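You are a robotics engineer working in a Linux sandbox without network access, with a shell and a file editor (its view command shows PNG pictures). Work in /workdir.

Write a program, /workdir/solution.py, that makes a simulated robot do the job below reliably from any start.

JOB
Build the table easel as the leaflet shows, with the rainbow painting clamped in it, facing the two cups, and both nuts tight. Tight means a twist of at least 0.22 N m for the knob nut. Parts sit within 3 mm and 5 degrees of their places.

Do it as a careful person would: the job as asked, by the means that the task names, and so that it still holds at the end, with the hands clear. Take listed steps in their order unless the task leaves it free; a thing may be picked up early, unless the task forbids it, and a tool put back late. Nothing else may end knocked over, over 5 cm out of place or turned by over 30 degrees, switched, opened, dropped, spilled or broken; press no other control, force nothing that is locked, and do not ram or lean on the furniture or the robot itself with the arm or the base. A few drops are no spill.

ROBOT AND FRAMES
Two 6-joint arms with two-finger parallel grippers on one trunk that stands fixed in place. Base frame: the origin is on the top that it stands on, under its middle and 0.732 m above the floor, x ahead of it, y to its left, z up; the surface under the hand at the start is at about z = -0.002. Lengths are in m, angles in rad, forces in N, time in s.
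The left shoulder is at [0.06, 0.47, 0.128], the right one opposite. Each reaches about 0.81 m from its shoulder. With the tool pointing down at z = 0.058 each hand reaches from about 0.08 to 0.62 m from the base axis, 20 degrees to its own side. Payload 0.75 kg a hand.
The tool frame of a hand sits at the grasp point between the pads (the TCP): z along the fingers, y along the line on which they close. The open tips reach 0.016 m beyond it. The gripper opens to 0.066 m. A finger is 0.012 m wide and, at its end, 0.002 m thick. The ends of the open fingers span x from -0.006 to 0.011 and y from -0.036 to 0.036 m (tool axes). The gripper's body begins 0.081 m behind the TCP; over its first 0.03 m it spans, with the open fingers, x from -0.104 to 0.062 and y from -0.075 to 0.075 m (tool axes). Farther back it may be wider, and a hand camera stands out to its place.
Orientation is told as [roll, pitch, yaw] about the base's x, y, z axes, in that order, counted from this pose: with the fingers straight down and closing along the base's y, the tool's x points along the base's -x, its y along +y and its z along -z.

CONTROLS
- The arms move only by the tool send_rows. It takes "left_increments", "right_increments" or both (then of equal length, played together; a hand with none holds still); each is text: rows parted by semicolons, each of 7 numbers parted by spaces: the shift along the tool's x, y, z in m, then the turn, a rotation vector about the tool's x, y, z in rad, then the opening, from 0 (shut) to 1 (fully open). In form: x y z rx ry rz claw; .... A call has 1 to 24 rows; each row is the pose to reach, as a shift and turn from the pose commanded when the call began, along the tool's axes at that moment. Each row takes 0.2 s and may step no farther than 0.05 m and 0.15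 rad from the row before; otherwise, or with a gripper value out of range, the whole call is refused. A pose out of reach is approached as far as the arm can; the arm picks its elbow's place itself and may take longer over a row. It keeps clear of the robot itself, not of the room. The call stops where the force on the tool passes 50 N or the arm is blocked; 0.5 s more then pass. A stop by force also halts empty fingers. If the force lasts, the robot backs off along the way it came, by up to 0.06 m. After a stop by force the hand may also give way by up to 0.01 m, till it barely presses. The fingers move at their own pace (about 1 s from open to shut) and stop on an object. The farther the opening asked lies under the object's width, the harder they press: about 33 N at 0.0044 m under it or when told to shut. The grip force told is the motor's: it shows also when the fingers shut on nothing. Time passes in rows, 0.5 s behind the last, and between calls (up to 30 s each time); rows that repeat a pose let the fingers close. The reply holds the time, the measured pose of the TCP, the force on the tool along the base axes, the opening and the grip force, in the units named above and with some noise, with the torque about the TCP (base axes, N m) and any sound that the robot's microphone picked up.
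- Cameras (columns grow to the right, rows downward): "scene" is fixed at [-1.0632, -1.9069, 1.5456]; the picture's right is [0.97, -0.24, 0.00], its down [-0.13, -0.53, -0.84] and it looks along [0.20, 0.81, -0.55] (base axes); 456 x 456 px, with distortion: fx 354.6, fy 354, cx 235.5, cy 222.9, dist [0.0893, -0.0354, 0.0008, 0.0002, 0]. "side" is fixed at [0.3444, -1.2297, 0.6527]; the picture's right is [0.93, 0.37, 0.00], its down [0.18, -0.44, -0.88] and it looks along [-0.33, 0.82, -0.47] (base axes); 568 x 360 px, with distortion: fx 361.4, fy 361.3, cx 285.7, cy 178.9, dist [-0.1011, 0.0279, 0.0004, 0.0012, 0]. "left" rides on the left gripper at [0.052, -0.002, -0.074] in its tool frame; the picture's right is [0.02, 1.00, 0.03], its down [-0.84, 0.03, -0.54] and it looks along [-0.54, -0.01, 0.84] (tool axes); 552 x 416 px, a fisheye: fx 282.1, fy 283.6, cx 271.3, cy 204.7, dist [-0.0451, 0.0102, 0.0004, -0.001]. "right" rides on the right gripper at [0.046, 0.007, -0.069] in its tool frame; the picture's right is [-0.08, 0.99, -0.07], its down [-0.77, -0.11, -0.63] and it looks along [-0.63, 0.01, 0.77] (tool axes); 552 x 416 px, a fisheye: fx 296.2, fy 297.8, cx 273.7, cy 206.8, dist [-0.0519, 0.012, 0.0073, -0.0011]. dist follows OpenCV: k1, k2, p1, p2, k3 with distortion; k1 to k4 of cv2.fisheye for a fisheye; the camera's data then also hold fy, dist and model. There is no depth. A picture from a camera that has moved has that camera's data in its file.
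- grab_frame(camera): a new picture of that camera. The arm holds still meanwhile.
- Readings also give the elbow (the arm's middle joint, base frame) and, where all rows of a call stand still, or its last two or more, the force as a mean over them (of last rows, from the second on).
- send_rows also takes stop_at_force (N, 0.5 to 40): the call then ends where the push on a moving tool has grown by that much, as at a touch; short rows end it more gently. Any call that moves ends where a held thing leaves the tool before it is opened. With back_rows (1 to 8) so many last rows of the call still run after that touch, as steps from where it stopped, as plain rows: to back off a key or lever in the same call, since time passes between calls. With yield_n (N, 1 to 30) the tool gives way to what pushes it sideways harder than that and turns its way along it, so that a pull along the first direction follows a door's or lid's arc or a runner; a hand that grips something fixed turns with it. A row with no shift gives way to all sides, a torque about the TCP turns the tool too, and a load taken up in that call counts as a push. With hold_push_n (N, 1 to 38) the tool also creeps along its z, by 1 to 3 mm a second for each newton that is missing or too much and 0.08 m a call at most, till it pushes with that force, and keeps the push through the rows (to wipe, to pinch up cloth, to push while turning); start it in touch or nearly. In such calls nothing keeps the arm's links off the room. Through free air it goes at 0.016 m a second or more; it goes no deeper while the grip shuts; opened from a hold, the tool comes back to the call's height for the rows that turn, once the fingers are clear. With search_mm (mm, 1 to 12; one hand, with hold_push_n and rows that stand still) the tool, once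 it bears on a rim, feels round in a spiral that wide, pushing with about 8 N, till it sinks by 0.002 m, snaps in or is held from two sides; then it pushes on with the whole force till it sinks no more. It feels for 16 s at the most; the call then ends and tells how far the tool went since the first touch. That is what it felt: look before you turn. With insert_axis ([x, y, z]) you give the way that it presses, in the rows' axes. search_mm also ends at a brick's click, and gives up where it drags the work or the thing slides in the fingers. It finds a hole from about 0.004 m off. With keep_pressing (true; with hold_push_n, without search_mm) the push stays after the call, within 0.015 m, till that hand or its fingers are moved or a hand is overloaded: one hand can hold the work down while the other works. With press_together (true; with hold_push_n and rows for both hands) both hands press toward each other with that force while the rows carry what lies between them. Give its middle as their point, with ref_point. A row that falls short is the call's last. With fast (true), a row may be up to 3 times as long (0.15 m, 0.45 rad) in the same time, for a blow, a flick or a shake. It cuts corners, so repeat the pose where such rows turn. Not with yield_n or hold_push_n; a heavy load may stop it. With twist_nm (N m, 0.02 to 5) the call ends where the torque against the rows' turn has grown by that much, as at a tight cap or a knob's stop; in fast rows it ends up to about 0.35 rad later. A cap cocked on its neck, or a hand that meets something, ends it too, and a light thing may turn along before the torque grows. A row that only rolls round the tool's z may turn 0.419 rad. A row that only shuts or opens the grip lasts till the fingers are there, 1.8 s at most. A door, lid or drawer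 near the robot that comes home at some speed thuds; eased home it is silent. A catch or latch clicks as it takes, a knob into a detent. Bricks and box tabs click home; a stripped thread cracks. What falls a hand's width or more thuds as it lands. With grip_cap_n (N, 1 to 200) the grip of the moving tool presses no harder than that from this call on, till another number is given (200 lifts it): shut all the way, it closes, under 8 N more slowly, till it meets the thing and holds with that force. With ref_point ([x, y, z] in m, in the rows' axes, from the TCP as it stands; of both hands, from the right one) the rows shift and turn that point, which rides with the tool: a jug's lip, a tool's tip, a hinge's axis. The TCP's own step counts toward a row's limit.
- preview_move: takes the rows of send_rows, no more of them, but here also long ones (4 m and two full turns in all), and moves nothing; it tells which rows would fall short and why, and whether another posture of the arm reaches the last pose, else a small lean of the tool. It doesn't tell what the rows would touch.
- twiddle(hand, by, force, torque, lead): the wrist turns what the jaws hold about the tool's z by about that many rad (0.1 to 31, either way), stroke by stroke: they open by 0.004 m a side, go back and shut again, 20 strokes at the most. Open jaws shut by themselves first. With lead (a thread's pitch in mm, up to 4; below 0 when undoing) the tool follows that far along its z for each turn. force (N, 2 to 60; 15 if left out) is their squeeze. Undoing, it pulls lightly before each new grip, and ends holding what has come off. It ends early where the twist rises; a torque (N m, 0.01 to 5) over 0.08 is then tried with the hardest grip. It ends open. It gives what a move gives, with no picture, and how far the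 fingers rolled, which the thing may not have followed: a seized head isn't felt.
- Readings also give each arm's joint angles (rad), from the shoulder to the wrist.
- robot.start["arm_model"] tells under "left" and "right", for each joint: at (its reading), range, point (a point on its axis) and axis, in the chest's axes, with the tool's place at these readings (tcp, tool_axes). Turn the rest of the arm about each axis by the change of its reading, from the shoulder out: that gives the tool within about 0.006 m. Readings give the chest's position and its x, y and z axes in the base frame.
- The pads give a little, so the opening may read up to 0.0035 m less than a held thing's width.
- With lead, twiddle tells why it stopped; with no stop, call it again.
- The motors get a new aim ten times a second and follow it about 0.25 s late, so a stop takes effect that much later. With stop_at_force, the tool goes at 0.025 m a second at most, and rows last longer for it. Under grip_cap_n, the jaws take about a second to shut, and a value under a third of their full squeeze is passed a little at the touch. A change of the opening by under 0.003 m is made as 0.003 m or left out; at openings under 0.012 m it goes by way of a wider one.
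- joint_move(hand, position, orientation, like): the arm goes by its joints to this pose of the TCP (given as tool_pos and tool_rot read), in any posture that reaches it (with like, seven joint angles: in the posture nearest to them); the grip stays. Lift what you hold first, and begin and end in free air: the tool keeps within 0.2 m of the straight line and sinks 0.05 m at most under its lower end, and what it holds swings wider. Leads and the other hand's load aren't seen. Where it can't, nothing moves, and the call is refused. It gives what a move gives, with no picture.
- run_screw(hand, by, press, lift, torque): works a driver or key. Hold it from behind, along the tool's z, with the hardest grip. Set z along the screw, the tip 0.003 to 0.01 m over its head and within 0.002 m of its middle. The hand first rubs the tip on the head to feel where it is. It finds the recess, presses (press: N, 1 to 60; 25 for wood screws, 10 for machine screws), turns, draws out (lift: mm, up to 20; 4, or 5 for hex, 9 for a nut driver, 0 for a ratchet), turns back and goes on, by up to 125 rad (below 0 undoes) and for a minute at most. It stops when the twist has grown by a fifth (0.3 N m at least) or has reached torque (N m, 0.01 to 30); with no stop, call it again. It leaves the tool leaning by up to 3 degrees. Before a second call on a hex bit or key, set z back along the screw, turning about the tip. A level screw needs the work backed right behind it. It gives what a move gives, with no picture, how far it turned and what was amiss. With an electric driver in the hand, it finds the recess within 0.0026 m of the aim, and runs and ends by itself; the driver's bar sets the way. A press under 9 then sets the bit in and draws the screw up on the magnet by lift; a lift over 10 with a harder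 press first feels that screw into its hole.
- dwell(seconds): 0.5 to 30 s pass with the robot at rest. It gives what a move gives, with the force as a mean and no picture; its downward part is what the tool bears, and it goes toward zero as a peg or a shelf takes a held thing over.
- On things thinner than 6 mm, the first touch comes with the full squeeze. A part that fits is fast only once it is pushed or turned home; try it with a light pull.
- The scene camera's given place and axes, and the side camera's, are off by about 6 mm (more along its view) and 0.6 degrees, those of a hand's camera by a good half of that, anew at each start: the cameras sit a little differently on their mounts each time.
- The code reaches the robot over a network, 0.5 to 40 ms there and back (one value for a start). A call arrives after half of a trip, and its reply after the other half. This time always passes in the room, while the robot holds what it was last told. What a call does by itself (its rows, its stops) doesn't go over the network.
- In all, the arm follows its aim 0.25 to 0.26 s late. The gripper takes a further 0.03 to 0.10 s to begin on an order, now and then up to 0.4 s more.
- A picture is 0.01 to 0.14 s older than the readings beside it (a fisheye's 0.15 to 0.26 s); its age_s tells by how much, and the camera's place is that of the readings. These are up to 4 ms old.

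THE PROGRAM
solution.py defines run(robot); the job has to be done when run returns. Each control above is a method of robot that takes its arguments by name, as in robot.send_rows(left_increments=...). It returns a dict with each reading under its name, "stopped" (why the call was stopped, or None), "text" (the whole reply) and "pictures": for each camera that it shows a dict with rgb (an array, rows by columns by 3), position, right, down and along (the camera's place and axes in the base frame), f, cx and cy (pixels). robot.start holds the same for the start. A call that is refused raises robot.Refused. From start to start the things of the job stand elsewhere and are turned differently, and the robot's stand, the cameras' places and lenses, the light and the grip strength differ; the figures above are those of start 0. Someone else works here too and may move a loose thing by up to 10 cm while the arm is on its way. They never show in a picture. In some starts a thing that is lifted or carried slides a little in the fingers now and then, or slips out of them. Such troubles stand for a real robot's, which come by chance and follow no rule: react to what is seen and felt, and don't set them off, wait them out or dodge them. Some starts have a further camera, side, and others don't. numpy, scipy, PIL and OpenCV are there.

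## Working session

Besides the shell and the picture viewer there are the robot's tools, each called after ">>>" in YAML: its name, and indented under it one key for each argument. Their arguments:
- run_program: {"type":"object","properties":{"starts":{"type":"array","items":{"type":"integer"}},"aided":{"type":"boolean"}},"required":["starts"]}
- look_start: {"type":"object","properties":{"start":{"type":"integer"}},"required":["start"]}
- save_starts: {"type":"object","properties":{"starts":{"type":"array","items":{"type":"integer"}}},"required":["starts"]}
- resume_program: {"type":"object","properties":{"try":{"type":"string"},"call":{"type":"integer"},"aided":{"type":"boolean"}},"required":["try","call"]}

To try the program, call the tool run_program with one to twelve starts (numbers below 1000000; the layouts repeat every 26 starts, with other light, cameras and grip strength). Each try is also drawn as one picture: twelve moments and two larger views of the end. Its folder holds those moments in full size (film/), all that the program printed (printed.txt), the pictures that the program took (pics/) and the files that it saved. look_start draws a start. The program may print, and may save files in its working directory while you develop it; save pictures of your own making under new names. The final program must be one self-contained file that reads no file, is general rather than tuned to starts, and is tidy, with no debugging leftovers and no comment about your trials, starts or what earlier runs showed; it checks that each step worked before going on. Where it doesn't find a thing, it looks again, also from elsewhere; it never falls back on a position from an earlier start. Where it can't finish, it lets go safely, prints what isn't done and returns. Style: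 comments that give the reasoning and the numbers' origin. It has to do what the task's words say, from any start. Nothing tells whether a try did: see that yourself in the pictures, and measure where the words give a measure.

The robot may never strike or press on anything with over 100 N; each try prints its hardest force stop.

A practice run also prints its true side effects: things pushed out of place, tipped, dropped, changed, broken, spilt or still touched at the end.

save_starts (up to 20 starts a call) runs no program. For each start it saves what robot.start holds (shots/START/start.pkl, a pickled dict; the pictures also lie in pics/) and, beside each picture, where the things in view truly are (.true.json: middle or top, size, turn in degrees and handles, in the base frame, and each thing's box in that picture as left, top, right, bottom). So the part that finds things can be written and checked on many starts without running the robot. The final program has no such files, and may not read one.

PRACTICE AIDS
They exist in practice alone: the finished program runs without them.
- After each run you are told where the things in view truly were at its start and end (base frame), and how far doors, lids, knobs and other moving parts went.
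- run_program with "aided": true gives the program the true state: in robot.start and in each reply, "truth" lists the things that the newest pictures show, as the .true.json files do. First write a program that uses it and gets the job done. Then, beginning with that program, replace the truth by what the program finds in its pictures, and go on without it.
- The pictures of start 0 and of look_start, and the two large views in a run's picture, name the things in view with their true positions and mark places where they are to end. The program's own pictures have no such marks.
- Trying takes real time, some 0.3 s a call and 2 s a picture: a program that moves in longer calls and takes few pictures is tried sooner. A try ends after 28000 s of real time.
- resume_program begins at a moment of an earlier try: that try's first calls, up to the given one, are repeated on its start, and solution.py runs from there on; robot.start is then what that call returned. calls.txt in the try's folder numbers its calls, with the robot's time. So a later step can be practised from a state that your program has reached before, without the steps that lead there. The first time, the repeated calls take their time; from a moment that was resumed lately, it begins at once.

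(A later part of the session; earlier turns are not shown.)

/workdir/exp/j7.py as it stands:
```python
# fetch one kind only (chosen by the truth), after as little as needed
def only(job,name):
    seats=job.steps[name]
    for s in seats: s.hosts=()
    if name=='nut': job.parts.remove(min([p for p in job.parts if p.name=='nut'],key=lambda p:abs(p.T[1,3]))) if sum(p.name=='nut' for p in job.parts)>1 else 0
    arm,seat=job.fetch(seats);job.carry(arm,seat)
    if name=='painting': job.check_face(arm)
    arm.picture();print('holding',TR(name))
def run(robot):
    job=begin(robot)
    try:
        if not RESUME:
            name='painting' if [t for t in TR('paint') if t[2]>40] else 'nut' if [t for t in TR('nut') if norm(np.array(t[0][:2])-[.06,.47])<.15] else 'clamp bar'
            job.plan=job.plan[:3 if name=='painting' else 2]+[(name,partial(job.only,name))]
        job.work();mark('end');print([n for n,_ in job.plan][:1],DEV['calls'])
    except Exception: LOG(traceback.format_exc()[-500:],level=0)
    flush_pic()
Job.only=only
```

>>> run_program:
  starts: [8,10,20,36,12,17]
  aided: true

```text
start 8: the program ran to its end; ended at 1137 s after 799 calls; force stops 0; side effects: ea canvas is still touched; picture: runs/044_start8/film.png
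truly, at the start (base frame, m): easel base middle [0.38, 0.09, 0.014], turned -99.0 degrees; upright middle [0.383, 0.336, 0.023], turned 163.0 degrees; upright middle [0.43, 0.343, 0.02], turned -92.0 degrees; ledge peg middle [0.264, -0.222, 0.012], turned -16.0 degrees; ledge peg middle [0.292, -0.113, 0.012], turned 172.0 degrees; foot rail middle [0.116, -0.12, 0.005], turned 89.0 degrees; ledge middle [0.248, 0.387, 0.012], turned 59.0 degrees; rainbow painting middle [0.507, 0.268, 0.009], turned -80.0 degrees; clamp bar middle [0.315, -0.451, 0.004], turned -154.0 degrees; head rail middle [0.132, -0.344, 0.003], turned 9.0 degrees; steel cup middle [0.272, -0.338, 0.011], turned 128.0 degrees; steel cup middle [0.469, -0.302, 0.011], turned -93.0 degrees; knob nut middle [0.181, -0.064, 0.004], turned 115.0 degrees; knob nut middle [0.191, 0.155, 0.004], turned -90.0 degrees; peg board middle [0.287, -0.137, 0.002], turned 74.0 degrees; clamp rest middle [0.39, -0.215, 0.003], turned -102.0 degrees
truly, at the end (base frame, m): easel base middle [0.218, 0.049, 0.014], turned -102.0 degrees; upright middle [0.25, 0.103, 0.123], turned -102.0 degrees; upright middle [0.226, -0.012, 0.123], turned -102.0 degrees; ledge peg middle [0.265, -0.222, 0.012], turned -17.0 degrees; ledge peg middle [0.293, -0.113, 0.013], turned 172.0 degrees; foot rail middle [0.064, -0.184, 0.005], turned -19.0 degrees; ledge middle [0.248, 0.387, 0.012], turned 59.0 degrees; rainbow painting middle [0.217, 0.047, 0.186], turned -102.0 degrees; clamp bar middle [0.315, -0.451, 0.004], turned -154.0 degrees; head rail middle [0.132, -0.344, 0.003], turned 9.0 degrees; steel cup middle [0.272, -0.338, 0.011], turned 128.0 degrees; steel cup middle [0.469, -0.302, 0.011], turned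 -93.0 degrees; knob nut middle [0.181, -0.064, 0.004], turned 115.0 degrees; knob nut middle [0.049, 0.236, 0.004], turned -136.0 degrees; peg board middle [0.288, -0.137, 0.002], turned 74.0 degrees; clamp rest middle [0.39, -0.215, 0.003], turned -102.0 degrees
Setback (bring the base within reach): the base can't be brought within reach.
holding [([0.217, 0.047, 0.186], -102.0, 0)]
[] 799

start 10: the program ran to its end; ended at 633 s after 341 calls; force stops 0; side effects: ea canvas is still touched; picture: runs/044_start10/film.png
truly, at the start (base frame, m): easel base middle [0.233, -0.053, 0.013], turned -171.0 degrees; upright middle [0.312, 0.185, 0.022], turned 180.0 degrees; upright middle [0.339, 0.199, 0.022], turned -142.0 degrees; ledge peg middle [0.15, 0.223, 0.012], turned 175.0 degrees; ledge peg middle [0.144, 0.145, 0.012], turned -4.0 degrees; foot rail middle [0.197, -0.307, 0.004], turned -44.0 degrees; ledge middle [0.34, -0.255, 0.011], turned -94.0 degrees; rainbow painting middle [0.413, 0.213, 0.009], turned -87.0 degrees; clamp bar middle [0.454, -0.272, 0.008], turned -84.0 degrees; head rail middle [0.428, -0.485, 0.002], turned -81.0 degrees; steel cup middle [0.35, -0.573, 0.011], turned -121.0 degrees; steel cup middle [0.35, -0.505, 0.011], turned 169.0 degrees; knob nut middle [0.215, 0.105, 0.003], turned -150.0 degrees; knob nut middle [0.28, 0.397, 0.003], turned -27.0 degrees; upright board middle [0.341, 0.192, 0.004], turned -80.0 degrees; peg board middle [0.145, 0.144, 0.002], turned -94.0 degrees
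truly, at the end (base frame, m): easel base middle [0.259, -0.038, 0.013], turned 81.0 degrees; upright middle [0.249, 0.023, 0.122], turned 81.0 degrees; upright middle [0.23, -0.093, 0.122], turned -99.0 degrees; ledge peg middle [0.15, 0.223, 0.012], turned 175.0 degrees; foot rail middle [0.197, -0.307, 0.004], turned -44.0 degrees; ledge middle [0.34, -0.255, 0.011], turned -94.0 degrees; rainbow painting middle [0.257, -0.039, 0.186], turned 80.0 degrees; clamp bar middle [0.454, -0.272, 0.008], turned -84.0 degrees; head rail middle [0.428, -0.485, 0.002], turned -81.0 degrees; steel cup middle [0.35, -0.573, 0.011], turned -121.0 degrees; steel cup middle [0.35, -0.505, 0.011], turned 169.0 degrees; knob nut middle [0.215, 0.105, 0.003], turned -150.0 degrees; knob nut middle [0.28, 0.397, 0.003], turned -27.0 degrees; clamp rest middle [0.451, -0.252, 0.003], turned -85.0 degrees; peg board middle [0.145, 0.144, 0.002], turned -94.0 degrees; leaflet middle [0.622, -0.117, 0.139], turned -83.0 degrees
Setback (fit the uprights): the fingers didn't close on the upright.
Setback (fit the uprights): the upright is no longer where it was.
Setback (fit the uprights): the fingers didn't close on the upright.
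Setback (fit the uprights): the upright is no longer where it was.
holding [([0.257, -0.039, 0.186], 80.0, 0)]
[] 341

start 20: the program ran to its end; ended at 516 s after 283 calls; force stops 0; side effects: ea canvas is still touched; picture: runs/044_start20/film.png
truly, at the start (base frame, m): easel base middle [0.328, 0.06, 0.015], turned -67.0 degrees; upright middle [0.292, 0.394, 0.023], turned 167.0 degrees; upright middle [0.362, 0.393, 0.016], turned 125.0 degrees; ledge peg middle [0.228, 0.428, 0.013], turned 169.0 degrees; ledge peg middle [0.213, 0.348, 0.013], turned -11.0 degrees; foot rail middle [0.19, -0.288, 0.005], turned 94.0 degrees; ledge middle [0.302, -0.235, 0.013], turned -92.0 degrees; rainbow painting middle [0.459, 0.259, 0.005], turned -67.0 degrees; clamp bar middle [0.383, -0.237, 0.012], turned -86.0 degrees; head rail middle [0.569, -0.368, 0.003], turned -169.0 degrees; steel cup middle [0.344, -0.456, 0.012], turned -7.0 degrees; steel cup middle [0.206, -0.473, 0.012], turned -163.0 degrees; knob nut middle [0.14, 0.18, 0.004], turned 0.0 degrees; knob nut middle [0.15, 0.011, 0.004], turned -21.0 degrees; clamp rest middle [0.384, -0.217, 0.004], turned -91.0 degrees; leaflet middle [0.561, -0.028, 0.13], turned -90.0 degrees
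truly, at the end (base frame, m): easel base middle [0.237, 0.005, 0.015], turned -88.0 degrees; upright middle [0.256, 0.067, 0.128], turned -88.0 degrees; upright middle [0.26, -0.055, 0.128], turned -88.0 degrees; ledge peg middle [0.228, 0.428, 0.013], turned 169.0 degrees; ledge peg middle [0.213, 0.348, 0.013], turned -11.0 degrees; foot rail middle [0.19, -0.288, 0.005], turned 94.0 degrees; ledge middle [0.302, -0.235, 0.013], turned -92.0 degrees; rainbow painting middle [0.241, 0.006, 0.192], turned -88.0 degrees; clamp bar middle [0.383, -0.237, 0.012], turned -86.0 degrees; head rail middle [0.569, -0.368, 0.003], turned -169.0 degrees; steel cup middle [0.344, -0.456, 0.012], turned -7.0 degrees; steel cup middle [0.206, -0.473, 0.012], turned -163.0 degrees; knob nut middle [0.14, 0.18, 0.004], turned 0.0 degrees; knob nut middle [0.05, -0.223, 0.004], turned -104.0 degrees; leaflet middle [0.561, -0.028, 0.13], turned -90.0 degrees; clamp rest middle [0.384, -0.217, 0.004], turned -91.0 degrees
holding [([0.241, 0.006, 0.192], -88.0, 0)]
[] 283

start 36: the program ran to its end; ended at 669 s after 450 calls; force stops 0; side effects: ea canvas is still touched; picture: runs/044_start36/film.png
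truly, at the start (base frame, m): easel base middle [0.233, -0.053, 0.013], turned -171.0 degrees; upright middle [0.316, 0.186, 0.022], turned 100.0 degrees; upright middle [0.359, 0.195, 0.022], turned 119.0 degrees; ledge peg middle [0.15, 0.223, 0.012], turned 175.0 degrees; ledge peg middle [0.144, 0.145, 0.012], turned -4.0 degrees; foot rail middle [0.197, -0.307, 0.004], turned -44.0 degrees; ledge middle [0.34, -0.255, 0.011], turned -94.0 degrees; rainbow painting middle [0.417, 0.206, 0.021], turned -88.0 degrees; clamp bar middle [0.454, -0.272, 0.008], turned -83.0 degrees; head rail middle [0.428, -0.485, 0.002], turned -81.0 degrees; steel cup middle [0.35, -0.573, 0.011], turned -121.0 degrees; steel cup middle [0.35, -0.505, 0.011], turned 169.0 degrees; knob nut middle [0.215, 0.105, 0.003], turned -150.0 degrees; knob nut middle [0.28, 0.397, 0.003], turned -27.0 degrees; upright board middle [0.341, 0.192, 0.004], turned -80.0 degrees; clamp rest middle [0.451, -0.252, 0.003], turned -85.0 degrees
truly, at the end (base frame, m): easel base middle [0.235, -0.037, 0.013], turned -75.0 degrees; upright middle [0.269, -0.089, 0.122], turned -75.0 degrees; upright middle [0.24, 0.024, 0.122], turned -75.0 degrees; ledge peg middle [0.144, 0.145, 0.012], turned -4.0 degrees; foot rail middle [0.197, -0.307, 0.004], turned -44.0 degrees; ledge middle [0.34, -0.255, 0.011], turned -94.0 degrees; rainbow painting middle [0.234, -0.039, 0.184], turned -75.0 degrees; clamp bar middle [0.454, -0.272, 0.008], turned -83.0 degrees; head rail middle [0.428, -0.485, 0.002], turned -81.0 degrees; steel cup middle [0.35, -0.573, 0.011], turned -121.0 degrees; steel cup middle [0.35, -0.505, 0.011], turned 169.0 degrees; knob nut middle [0.215, 0.105, 0.003], turned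 -150.0 degrees; peg board middle [0.145, 0.144, 0.002], turned -94.0 degrees; upright board middle [0.33, 0.194, 0.004], turned -80.0 degrees; clamp rest middle [0.451, -0.252, 0.003], turned -85.0 degrees; leaflet middle [0.622, -0.117, 0.139], turned -83.0 degrees
Setback (fit the uprights): the fingers didn't close on the upright.
holding [([0.234, -0.039, 0.184], -75.0, 0)]
[] 450

start 12: the program ran to its end; ended at 408 s after 307 calls; force stops 0; side effects: ea clamp is still touched; picture: runs/044_start12/film.png
truly, at the start (base frame, m): easel base middle [0.413, 0.028, 0.011], turned -72.0 degrees; upright middle [0.328, 0.3, 0.018], turned -75.0 degrees; upright middle [0.379, 0.316, 0.018], turned -75.0 degrees; foot rail middle [0.526, -0.405, 0.001], turned -147.0 degrees; ledge middle [0.333, -0.429, 0.009], turned -131.0 degrees; rainbow painting middle [0.482, 0.321, 0.049], turned -111.0 degrees; clamp bar middle [0.669, -0.312, 0.0], turned 106.0 degrees; head rail middle [0.172, -0.123, -0.001], turned 89.0 degrees; steel cup middle [0.288, -0.113, 0.008], turned 59.0 degrees; steel cup middle [0.489, -0.318, 0.008], turned -20.0 degrees; knob nut middle [0.229, 0.028, 0.0], turned 24.0 degrees; knob nut middle [0.236, -0.053, 0.0], turned -84.0 degrees; clamp rest middle [0.447, -0.179, -0.001], turned 117.0 degrees; upright board middle [0.356, 0.319, 0.002], turned -75.0 degrees; leaflet middle [0.627, 0.028, 0.126], turned -84.0 degrees; slotted block middle [0.482, 0.321, 0.003], turned -111.0 degrees
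truly, at the end (base frame, m): easel base middle [0.242, 0.01, 0.011], turned -88.0 degrees; upright middle [0.328, 0.3, 0.018], turned -75.0 degrees; upright middle [0.379, 0.316, 0.018], turned -75.0 degrees; ledge peg middle [0.055, 0.317, 0.009], turned -162.0 degrees; ledge peg middle [0.08, 0.241, 0.009], turned -162.0 degrees; foot rail middle [0.526, -0.405, 0.001], turned -147.0 degrees; ledge middle [0.333, -0.429, 0.009], turned -131.0 degrees; rainbow painting middle [0.482, 0.321, 0.049], turned -111.0 degrees; clamp bar middle [0.248, 0.01, 0.271], turned -88.0 degrees; head rail middle [0.288, -0.235, -0.001], turned 28.0 degrees; steel cup middle [0.288, -0.113, 0.008], turned 59.0 degrees; steel cup middle [0.489, -0.318, 0.008], turned -20.0 degrees; knob nut middle [0.214, 0.229, 0.0], turned 105.0 degrees; knob nut middle [0.099, -0.228, 0.0], turned 167.0 degrees; upright board middle [0.356, 0.319, 0.002], turned -75.0 degrees; clamp rest middle [0.447, -0.179, -0.001], turned 117.0 degrees
holding [([0.248, 0.01, 0.271], -88.0, 0)]
[] 307

start 17: the program ran to its end; ended at 312 s after 210 calls; force stops 0; side effects: ea nut1 is still touched; picture: runs/044_start17/film.png
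truly, at the start (base frame, m): easel base middle [0.363, 0.074, 0.014], turned -4.0 degrees; upright middle [0.336, 0.405, 0.023], turned 176.0 degrees; upright middle [0.385, 0.405, 0.023], turned 171.0 degrees; ledge peg middle [0.255, 0.436, 0.012], turned -177.0 degrees; ledge peg middle [0.26, 0.352, 0.012], turned 3.0 degrees; foot rail middle [0.519, -0.336, 0.004], turned 173.0 degrees; ledge middle [0.278, -0.195, 0.012], turned -174.0 degrees; rainbow painting middle [0.529, 0.336, 0.055], turned 87.0 degrees; clamp bar middle [0.448, -0.162, 0.009], turned -81.0 degrees; head rail middle [0.229, -0.348, 0.002], turned -83.0 degrees; steel cup middle [0.186, -0.042, 0.011], turned 80.0 degrees; steel cup middle [0.28, -0.26, 0.011], turned -107.0 degrees; knob nut middle [0.214, 0.075, 0.003], turned -118.0 degrees; knob nut middle [0.112, 0.354, 0.003], turned 17.0 degrees; clamp rest middle [0.459, -0.165, 0.002], turned -78.0 degrees; peg board middle [0.26, 0.351, 0.002], turned -87.0 degrees
truly, at the end (base frame, m): easel base middle [0.245, 0.003, 0.014], turned -88.0 degrees; upright middle [0.336, 0.405, 0.023], turned 176.0 degrees; upright middle [0.385, 0.405, 0.023], turned 171.0 degrees; foot rail middle [0.519, -0.336, 0.004], turned 173.0 degrees; ledge middle [0.278, -0.195, 0.012], turned -174.0 degrees; rainbow painting middle [0.529, 0.336, 0.055], turned 87.0 degrees; clamp bar middle [0.448, -0.162, 0.009], turned -81.0 degrees; head rail middle [0.229, -0.348, 0.002], turned -83.0 degrees; steel cup middle [0.059, -0.238, 0.011], turned -83.0 degrees; steel cup middle [0.28, -0.26, 0.011], turned -107.0 degrees; knob nut middle [0.264, 0.065, 0.291], turned 177.0 degrees; top block middle [0.295, -0.547, 0.006], turned -84.0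 degrees; drive roller middle [0.395, -0.586, 0.018], turned 150.0 degrees; spacer block middle [0.309, -0.701, 0.012], turned -117.0 degrees; top roller middle [0.452, -0.606, 0.017], turned 150.0 degrees; roller board middle [0.426, -0.59, 0.002], turned -120.0 degrees
holding [([0.07, 0.22, 0.003], -152.0, 0), ([0.264, 0.065, 0.291], 177.0, 1)]
[] 210
```

```bash
cd /workdir; for s in 8 10 20 36 12 17; do echo == $s; grep -E "stand up|drag|identified|TROUBLE|fetch (paint|clamp|nut)" runs/044_start$s/log.txt | sed -E 's/([0-9]\.[0-9]{1})[0-9]+ /\1 /g; s/  +/ /g; s/stand up.*/stand up/' | cut -c3-130; done; grep -h "  tip" runs/044_start{10,20}/log.txt | cut -c1-130 | head -12
```

```text
== 8
 74 identified nut True [150.2 232.6 6.51] [0. 0. 1.] [([0.181, -0.064, 0.004], 115.0, 0), ([0.15, 0.231, 0.004], -89.0, 0)]
 316 TROUBLE the base can't be brought within reach
 689 fetch painting direct inf by table inf here inf finish 0.16252847188083686
 689 stand up
 715 identified painting True [509.9 285.8 6.94] [0. 1. 0.] [([0.509, 0.284, 0.005], -81.0, 90)]
 723 fetch painting direct inf by table inf here inf finish 0.16242130352116796
 723 stand up
 749 identified painting True [503.6 356.8 59.68] [ 1. -0. -0.] [([0.502, 0.356, 0.057], -80.0, 90)]
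 749 fetch painting direct inf by table 5.1 here 0.1 finish 0.16258737503556536
 776 fetch painting direct 0.3 by table 4.1 here 0.1 finish 0.16248515834050892
== 10
 81 drag left upright [-61.2 18.2 0. ] [-0. 0.1 -0.98]
 110 TROUBLE the fingers didn't close on the upright
 175 TROUBLE the upright is no longer where it was
 190 TROUBLE the fingers didn't close on the upright
 199 TROUBLE the upright is no longer where it was
 210 identified upright True [272.1 184.6 6.49] [-0. 1. 0.] [([0.271, 0.19, 0.003], 9.0, 90), ([0.23, -0.093, 0.122], -99.0, 0),
 261 fetch painting direct inf by table inf here inf finish 0.28422791198739383
 261 stand up
 289 identified painting True [357.7 200.9 53.5 ] [-0. 0.0 -1. ] [([0.355, 0.206, 0.053], -87.0, 180)]
 289 fetch painting direct inf by table 8.0 here 0.1 finish 0.27896481495745584
 319 fetch painting direct 1.2 by table 4.6 here 0.1 finish 0.27889614439394117
== 20
 206 fetch painting direct inf by table inf here inf finish 0.22694355796398283
 206 stand up
 235 identified painting True [410.7 231.1 49.51] [-0. -0. -1.] []
 235 fetch painting direct inf by table 7.7 here 0.1 finish 0.22889173962096537
 262 fetch painting direct 1.1 by table 5.0 here 0.1 finish 0.22833365303641506
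== 36
 150 TROUBLE the fingers didn't close on the upright
 343 identified painting True [423.5 198.9 11.22] [-0.0 1. -0.09] [([0.423, 0.206, 0.009], -87.0, 85)]
 345 fetch painting direct inf by table inf here inf finish 0.17562365725504758
 345 stand up
 375 identified painting True [408.8 200.9 12.12] [-0.0 1. -0.09] [([0.407, 0.207, 0.009], -87.0, 85)]
 375 fetch painting direct inf by table inf here inf finish 0.17533957550641247
 375 stand up
 400 identified painting True [355.3 198.8 53.38] [-0. 0. -1.] [([0.353, 0.204, 0.053], -87.0, 180)]
 400 fetch painting direct inf by table 8.2 here 0.1 finish 0.1752089415318599
 427 fetch painting direct 1.3 by table 5.5 here 0.1 finish 0.17559617028923247
== 12
 262 fetch clamp bar direct inf by table inf here inf finish 0.1014171730432692
 262 drag right clamp bar [-70.0 31.9 0. ] [ 0.2 0.4 -0.88]
 285 fetch clamp bar direct 0.8 by table 5.6 here 0.5 finish 0.10126078617240772
== 17
 196 fetch nut direct 1.8 by table 6.1 here 1.7 finish 0.10151670711900862
1| 274   tip 62.6 13.0 [-1.5, 3.2, 14.9] [-0.57 -0.39 -7.64  9.95  4.69  1.29] [([0.414, 0.212, 0.009], -87.0, 85)]
1| 275   tip 62.300000000000004 13.1 [4.8, -2.4, 7.4] [-2.38  2.78 -6.89 10.15 12.68  7.34] [([0.403, 0.209, 0.027], -87.0, 110)]
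1| 276   tip 60.8 6.8 [4.1, -4.3, 4.1] [-0.66  4.72 -5.65 14.05 12.97 20.14] [([0.387, 0.207, 0.043], -87.0, 134)]
1| 277   tip 57.6 3.1 [-1.0, -0.7, 7.7] [ 0.98  5.25 -3.17 -1.44  7.82 15.93] [([0.371, 0.207, 0.052], -87.0, 158)]
1| 219   tip 62.9 12.4 [-3.3, 1.5, 12.0] [ -1.2    0.77 -10.16  11.     1.61  -5.52] [([0.462, 0.258, 0.005], -67.0, 90)]
1| 220   tip 62.5 11.6 [5.1, 0.0, 6.4] [ -6.49  -0.74 -11.14  14.06  14.59 -20.02] [([0.453, 0.253, 0.023], -66.0, 112)]
1| 221   tip 59.6 6.5 [4.3, -1.9, 4.4] [ -4.09   1.32 -10.39  12.43  21.37 -16.16] [([0.437, 0.245, 0.038], -66.0, 135)]
1| 222   tip 56.2 2.5 [0.5, -1.4, 6.9] [-1.96  4.8  -9.01 17.94 24.23 -1.32] [([0.423, 0.237, 0.047], -67.0, 158)]
```

```bash
cd /workdir && grep -h "  tip" runs/044_start8/log.txt | head -3 | cut -c1-130;  grep -h "  tip" runs/044_start36/log.txt | head -3| cut -c1-130; tools/lq 044_start8 50 560 | grep -E "route|take|TROUBLE|lost|missing" | sed -E 's/(take [a-z]+ [a-z ]+).*/\1/' | cut -c1-150; echo; tools/lq 044_start10 78 212 | grep -vE "look_at|entered|short" | cut -c1-130; tools/lq 044_start36 135 343 | grep -vE "look_at|entered|short"| cut -c1-130 | head -30
```

```text
1| 701   tip 63.3 10.1 [0.3, 0.6, 9.5] [-2.49  0.54 -7.03 -3.03 18.79 -0.03] [([0.509, 0.267, 0.009], -80.0, 85)]
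1| 702   tip 58.1 0.0 [7.8, -3.7, -1.7] [-1.61 -2.53  3.51 -4.97 -4.18 -5.1 ] [([0.509, 0.284, 0.005], -81.0, 90)]
1| 703   tip 53.6 0.0 [5.7, -0.4, -1.0] [-0.51 -2.06  2.62  0.69 -5.18 -2.23] [([0.509, 0.284, 0.005], -81.0, 90)]
1| 360   tip 58.1 0.3 [3.6, -2.7, 9.6] [-2.24  0.43 -7.48  6.4   9.46 -0.62] [([0.421, 0.207, 0.009], -87.0, 85)]
1| 361   tip 54.699999999999996 0.1 [6.4, -4.2, -1.1] [  2.69  -0.16   3.22 -13.41 -12.79  -1.76] [([0.407, 0.207, 0.009], -87.0, 
1| 362   tip 49.0 0.2 [4.1, -5.0, -2.7] [ 0.73  0.11  2.18 -4.23 -4.73 -0.5 ] [([0.407, 0.207, 0.009], -87.0, 85)]
 62 route [ 0.4 0.09 -1.73] [ 0.38 0.07 -1.91 0.24 0.13 -1.75 0.23 0.05 -1.77] [5.76] [ 0. 0. 0. 0. 0. 0. 0. 0. 14.83 0. 0. 0. 0. 0. ]
 66 lost nut 0
 85 take left nut 
 110 route [ 0.4 0.09 -1.73] [ 0.38 0.09 -1.6 0.21 0.1 -1.88 0.24 0.05 -1.87] [4.83] [0. 0. 0. 0. 0. 0. 0. 0. 0. 0. 0. 0. 0. 0.]
 110 take left base 
 131 route [ 0.24 0.05 -1.89] [ 0.25 0.08 -1.99 0.25 0.08 -1.87 0.23 0.05 -1.78] [3.73] [0. 0. 0. 0. 0. 0. 0. 0. 0. 0. 0. 0. 0. 0.]
 131 take right base 
 152 route [ 0.24 0.05 -1.79] [ 0.24 0.08 -1.82 0.24 0.11 -1.77 0.24 0.05 -1.82] [3.61] [0.07 0. 0. 0. 0. 0. 0. 0. 0. 0. 0. 0. 0. 0. ]
 152 take left base 
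 169 route [ 0.24 0.05 -1.83] [ 0.23 0.08 -1.59 0.22 0.12 -1.53 0.24 0.05 -1.79] [3.81] [0. 0. 0. 0. 0. 0. 0. 0. 0. 0. 0. 0. 0. 0.]
 169 take left base 
 185 route [ 0.24 0.05 -1.79] [ 0.22 0.06 -1.9 0.21 0.07 -1.89 0.24 0.04 -1.85] [3.53] [0. 0. 0. 0. 0. 0. 0. 0. 0. 0. 0. 0. 0. 0.]
 185 take right base 
 203 route [ 0.23 0.05 -1.82] [ 0.22 0.08 -1.76 0.22 0.06 -1.77 0.23 0.05 -1.78] [3.57] [0. 0. 0. 0. 0. 0. 0. 0. 0. 0. 0. 0. 0. 0.]
 203 take right base 
 220 route [ 0.23 0.05 -1.76] [ 0.21 0.09 -1.75 0.22 0.08 -1.79 0.23 0.04 -1.83] [3.97] [0. 0. 0. 0. 0. 0. 0. 0. 0. 0. 0. 0. 0. 0.]
 220 take right base 
 239 route [ 0.23 0.05 -1.84] [ 0.21 0.07 -1.75 0.22 0.07 -1.75 0.23 0.04 -1.85] [3.91] [0. 0. 0. 0. 0. 0. 0. 0. 0. 0. 0. 0. 0. 0.]
 239 take right base 
 257 route [ 0.23 0.04 -1.85] [ 0.19 0.08 -1.69 0.19 0.08 -1.61 0.23 0.04 -1.84] [4.15] [0. 0. 0. 0. 0. 0. 0. 0. 0. 0. 0. 0. 0. 0.]
 257 take right base 
 276 route [ 0.23 0.04 -1.85] [ 0.22 0.08 -1.93 0.2 0.08 -1.84 0.23 0.05 -1.78] [3.75] [0. 0. 0. 0. 0. 0. 0. 0. 0. 0. 0. 0. 0. 0.]
 276 take right base 
 295 route [ 0.23 0.05 -1.78] [ 0.23 0.08 -2.11 0.24 0.05 -2.08 0.24 0.04 -1.84] [3.75] [0. 0. 0. 0. 0. 0. 0. 0. 0. 0. 0. 0. 0. 0.]
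 295 take right base 
 316 TROUBLE the base can't be brought within reach
 316 route [ 0.24 0.04 -1.85] [ 0.23 0.04 -1.88 0.22 0.01 -1.93 0.23 0.01 -1.74] [4.02] [ 0. 0. 0. 0. 0. 19.54 0. 0. 0. 9.93 0. 0. 0. 0. ]
 520 take right foot rail 
 542 route [ 0.24 0.04 -1.85] [ 0.2 0.06 -1.88 0.22 0.05 -1.83 0.24 0.04 -1.78] [3.03] [0. 0. 0. 0. 0. 0. 0. 0. 0. 0. 0. 0. 0. 0.]
 542 take left base 

 81 fetch upright direct inf by table inf here inf finish 0.10
 81 drag left upright [-61.21 18.21 0. ] [-0. 0.17 -0.98]
 99 fetch upright direct 0.34 by table 4.36 here 0.17 finish 0.10
 99 take left upright [ 0. 0. 115.] [-1. 0. 0.] [-0. 0. -1.]
 110 gone [-0.38 0.43 -1.02 -3.36 -0.78 -1.52] width 0.0
 110 TROUBLE the fingers didn't close on the upright
 116 fetch upright direct 0.68 by table inf here 0.38 finish 0.10
 116 take left upright [ 0. 0. 115.] [-0.87 0. -0.5 ] [ 0.5 -0. -0.87]
 129 gone [ 0.23 0.21 -1.15 -2.64 -3.13 3.64] width 12.2
 171 fetch upright direct 0.47 by table 4.70 here 0.27 finish 0.12
 171 take left upright [ 0. 0. 115.] [-1. 0. 0.] [-0. 0. -1.]
 175 TROUBLE the upright is no longer where it was
 178 fetch upright direct 0.57 by table 4.69 here 0.32 finish 0.12
 178 take left upright [ 0. 0. 115.] [-1. 0. 0.] [-0. 0. -1.]
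 190 gone [-1.29 -0.79 -0.17 -1.36 2.28 -3.7 ] width 0.0
 190 TROUBLE the fingers didn't close on the upright
 195 fetch upright direct 0.62 by table 5.14 here 0.45 finish 0.12
 195 take left upright [ 0. 0. 115.] [-0.97 0. -0.26] [ 0.26 -0. -0.97]
 199 TROUBLE the upright is no longer where it was
 202 lost upright 0.42
 210 identified upright True [272.1 184.6 6.49] [-0. 1. 0.] [([0.27, 0.19, 0.00], 9.0, 90), ([0.23, -0.09, 0.12], -99.0, 0), ([0.3
 210 fetch upright direct 1.42 by table 7.67 here 0.91 finish 0.12
 210 take left upright [ 0. 4.19 115. ] [ 0. -0.71 -0.71] [ 0. -0.71 0.71]
 140 fetch upright direct 0.51 by table inf here 0.17 finish 0.14
 140 take left upright [ 0. 0. 115.] [-0.97 0. -0.26] [-0.26 0. 0.97]
 150 gone [ 0.51 -1.28 5.89 -2.8 -3.71 -0.75] width 24.1
 150 TROUBLE the fingers didn't close on the upright
 265 fetch upright direct 0.51 by table inf here 0.19 finish 0.14
 265 take left upright [ 0. 0. 115.] [-0.97 0. -0.26] [-0.26 0. 0.97]
 275 gone [-0.06 -0.61 -2.03 -1.55 2.34 0.78] width 12.2
 343 identified painting True [423.5 198.96 11.22] [-0.01 1. -0.09] [([0.42, 0.20, 0.00], -87.0, 85)]
```

```bash
cd /workdir && wc -l src/* && ls exp tools
```

```text
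   133 src/a_geom.py
    83 src/b_kin.py
   141 src/c_solids.py
    65 src/d_parts.py
   208 src/e_belief.py
   332 src/f_vision.py
   209 src/g_find.py
   190 src/h_arm.py
   130 src/i_space.py
   305 src/j_plan.py
   180 src/k_look.py
   287 src/l_hand.py
   296 src/m_job.py
  2559 total
exp:
cal4.py
common.py
e1.py
e2.py
e3.py
e4.py
e5.py
e6.py
j1.py
j2.py
j3.py
j4.py
j5.py
j6.py
j7.py
old_kin.py
one.py
phys.py
s1.py

tools:
basepath.py
build.py
dev.py
dims.py
ed.py
hooks.py
lay.py
lg
lgs
lq
mk.sh
mo.py
off.py
py
res
score.py
sheet.py
truth.py
view.py
why.py
why_grasp.py
```

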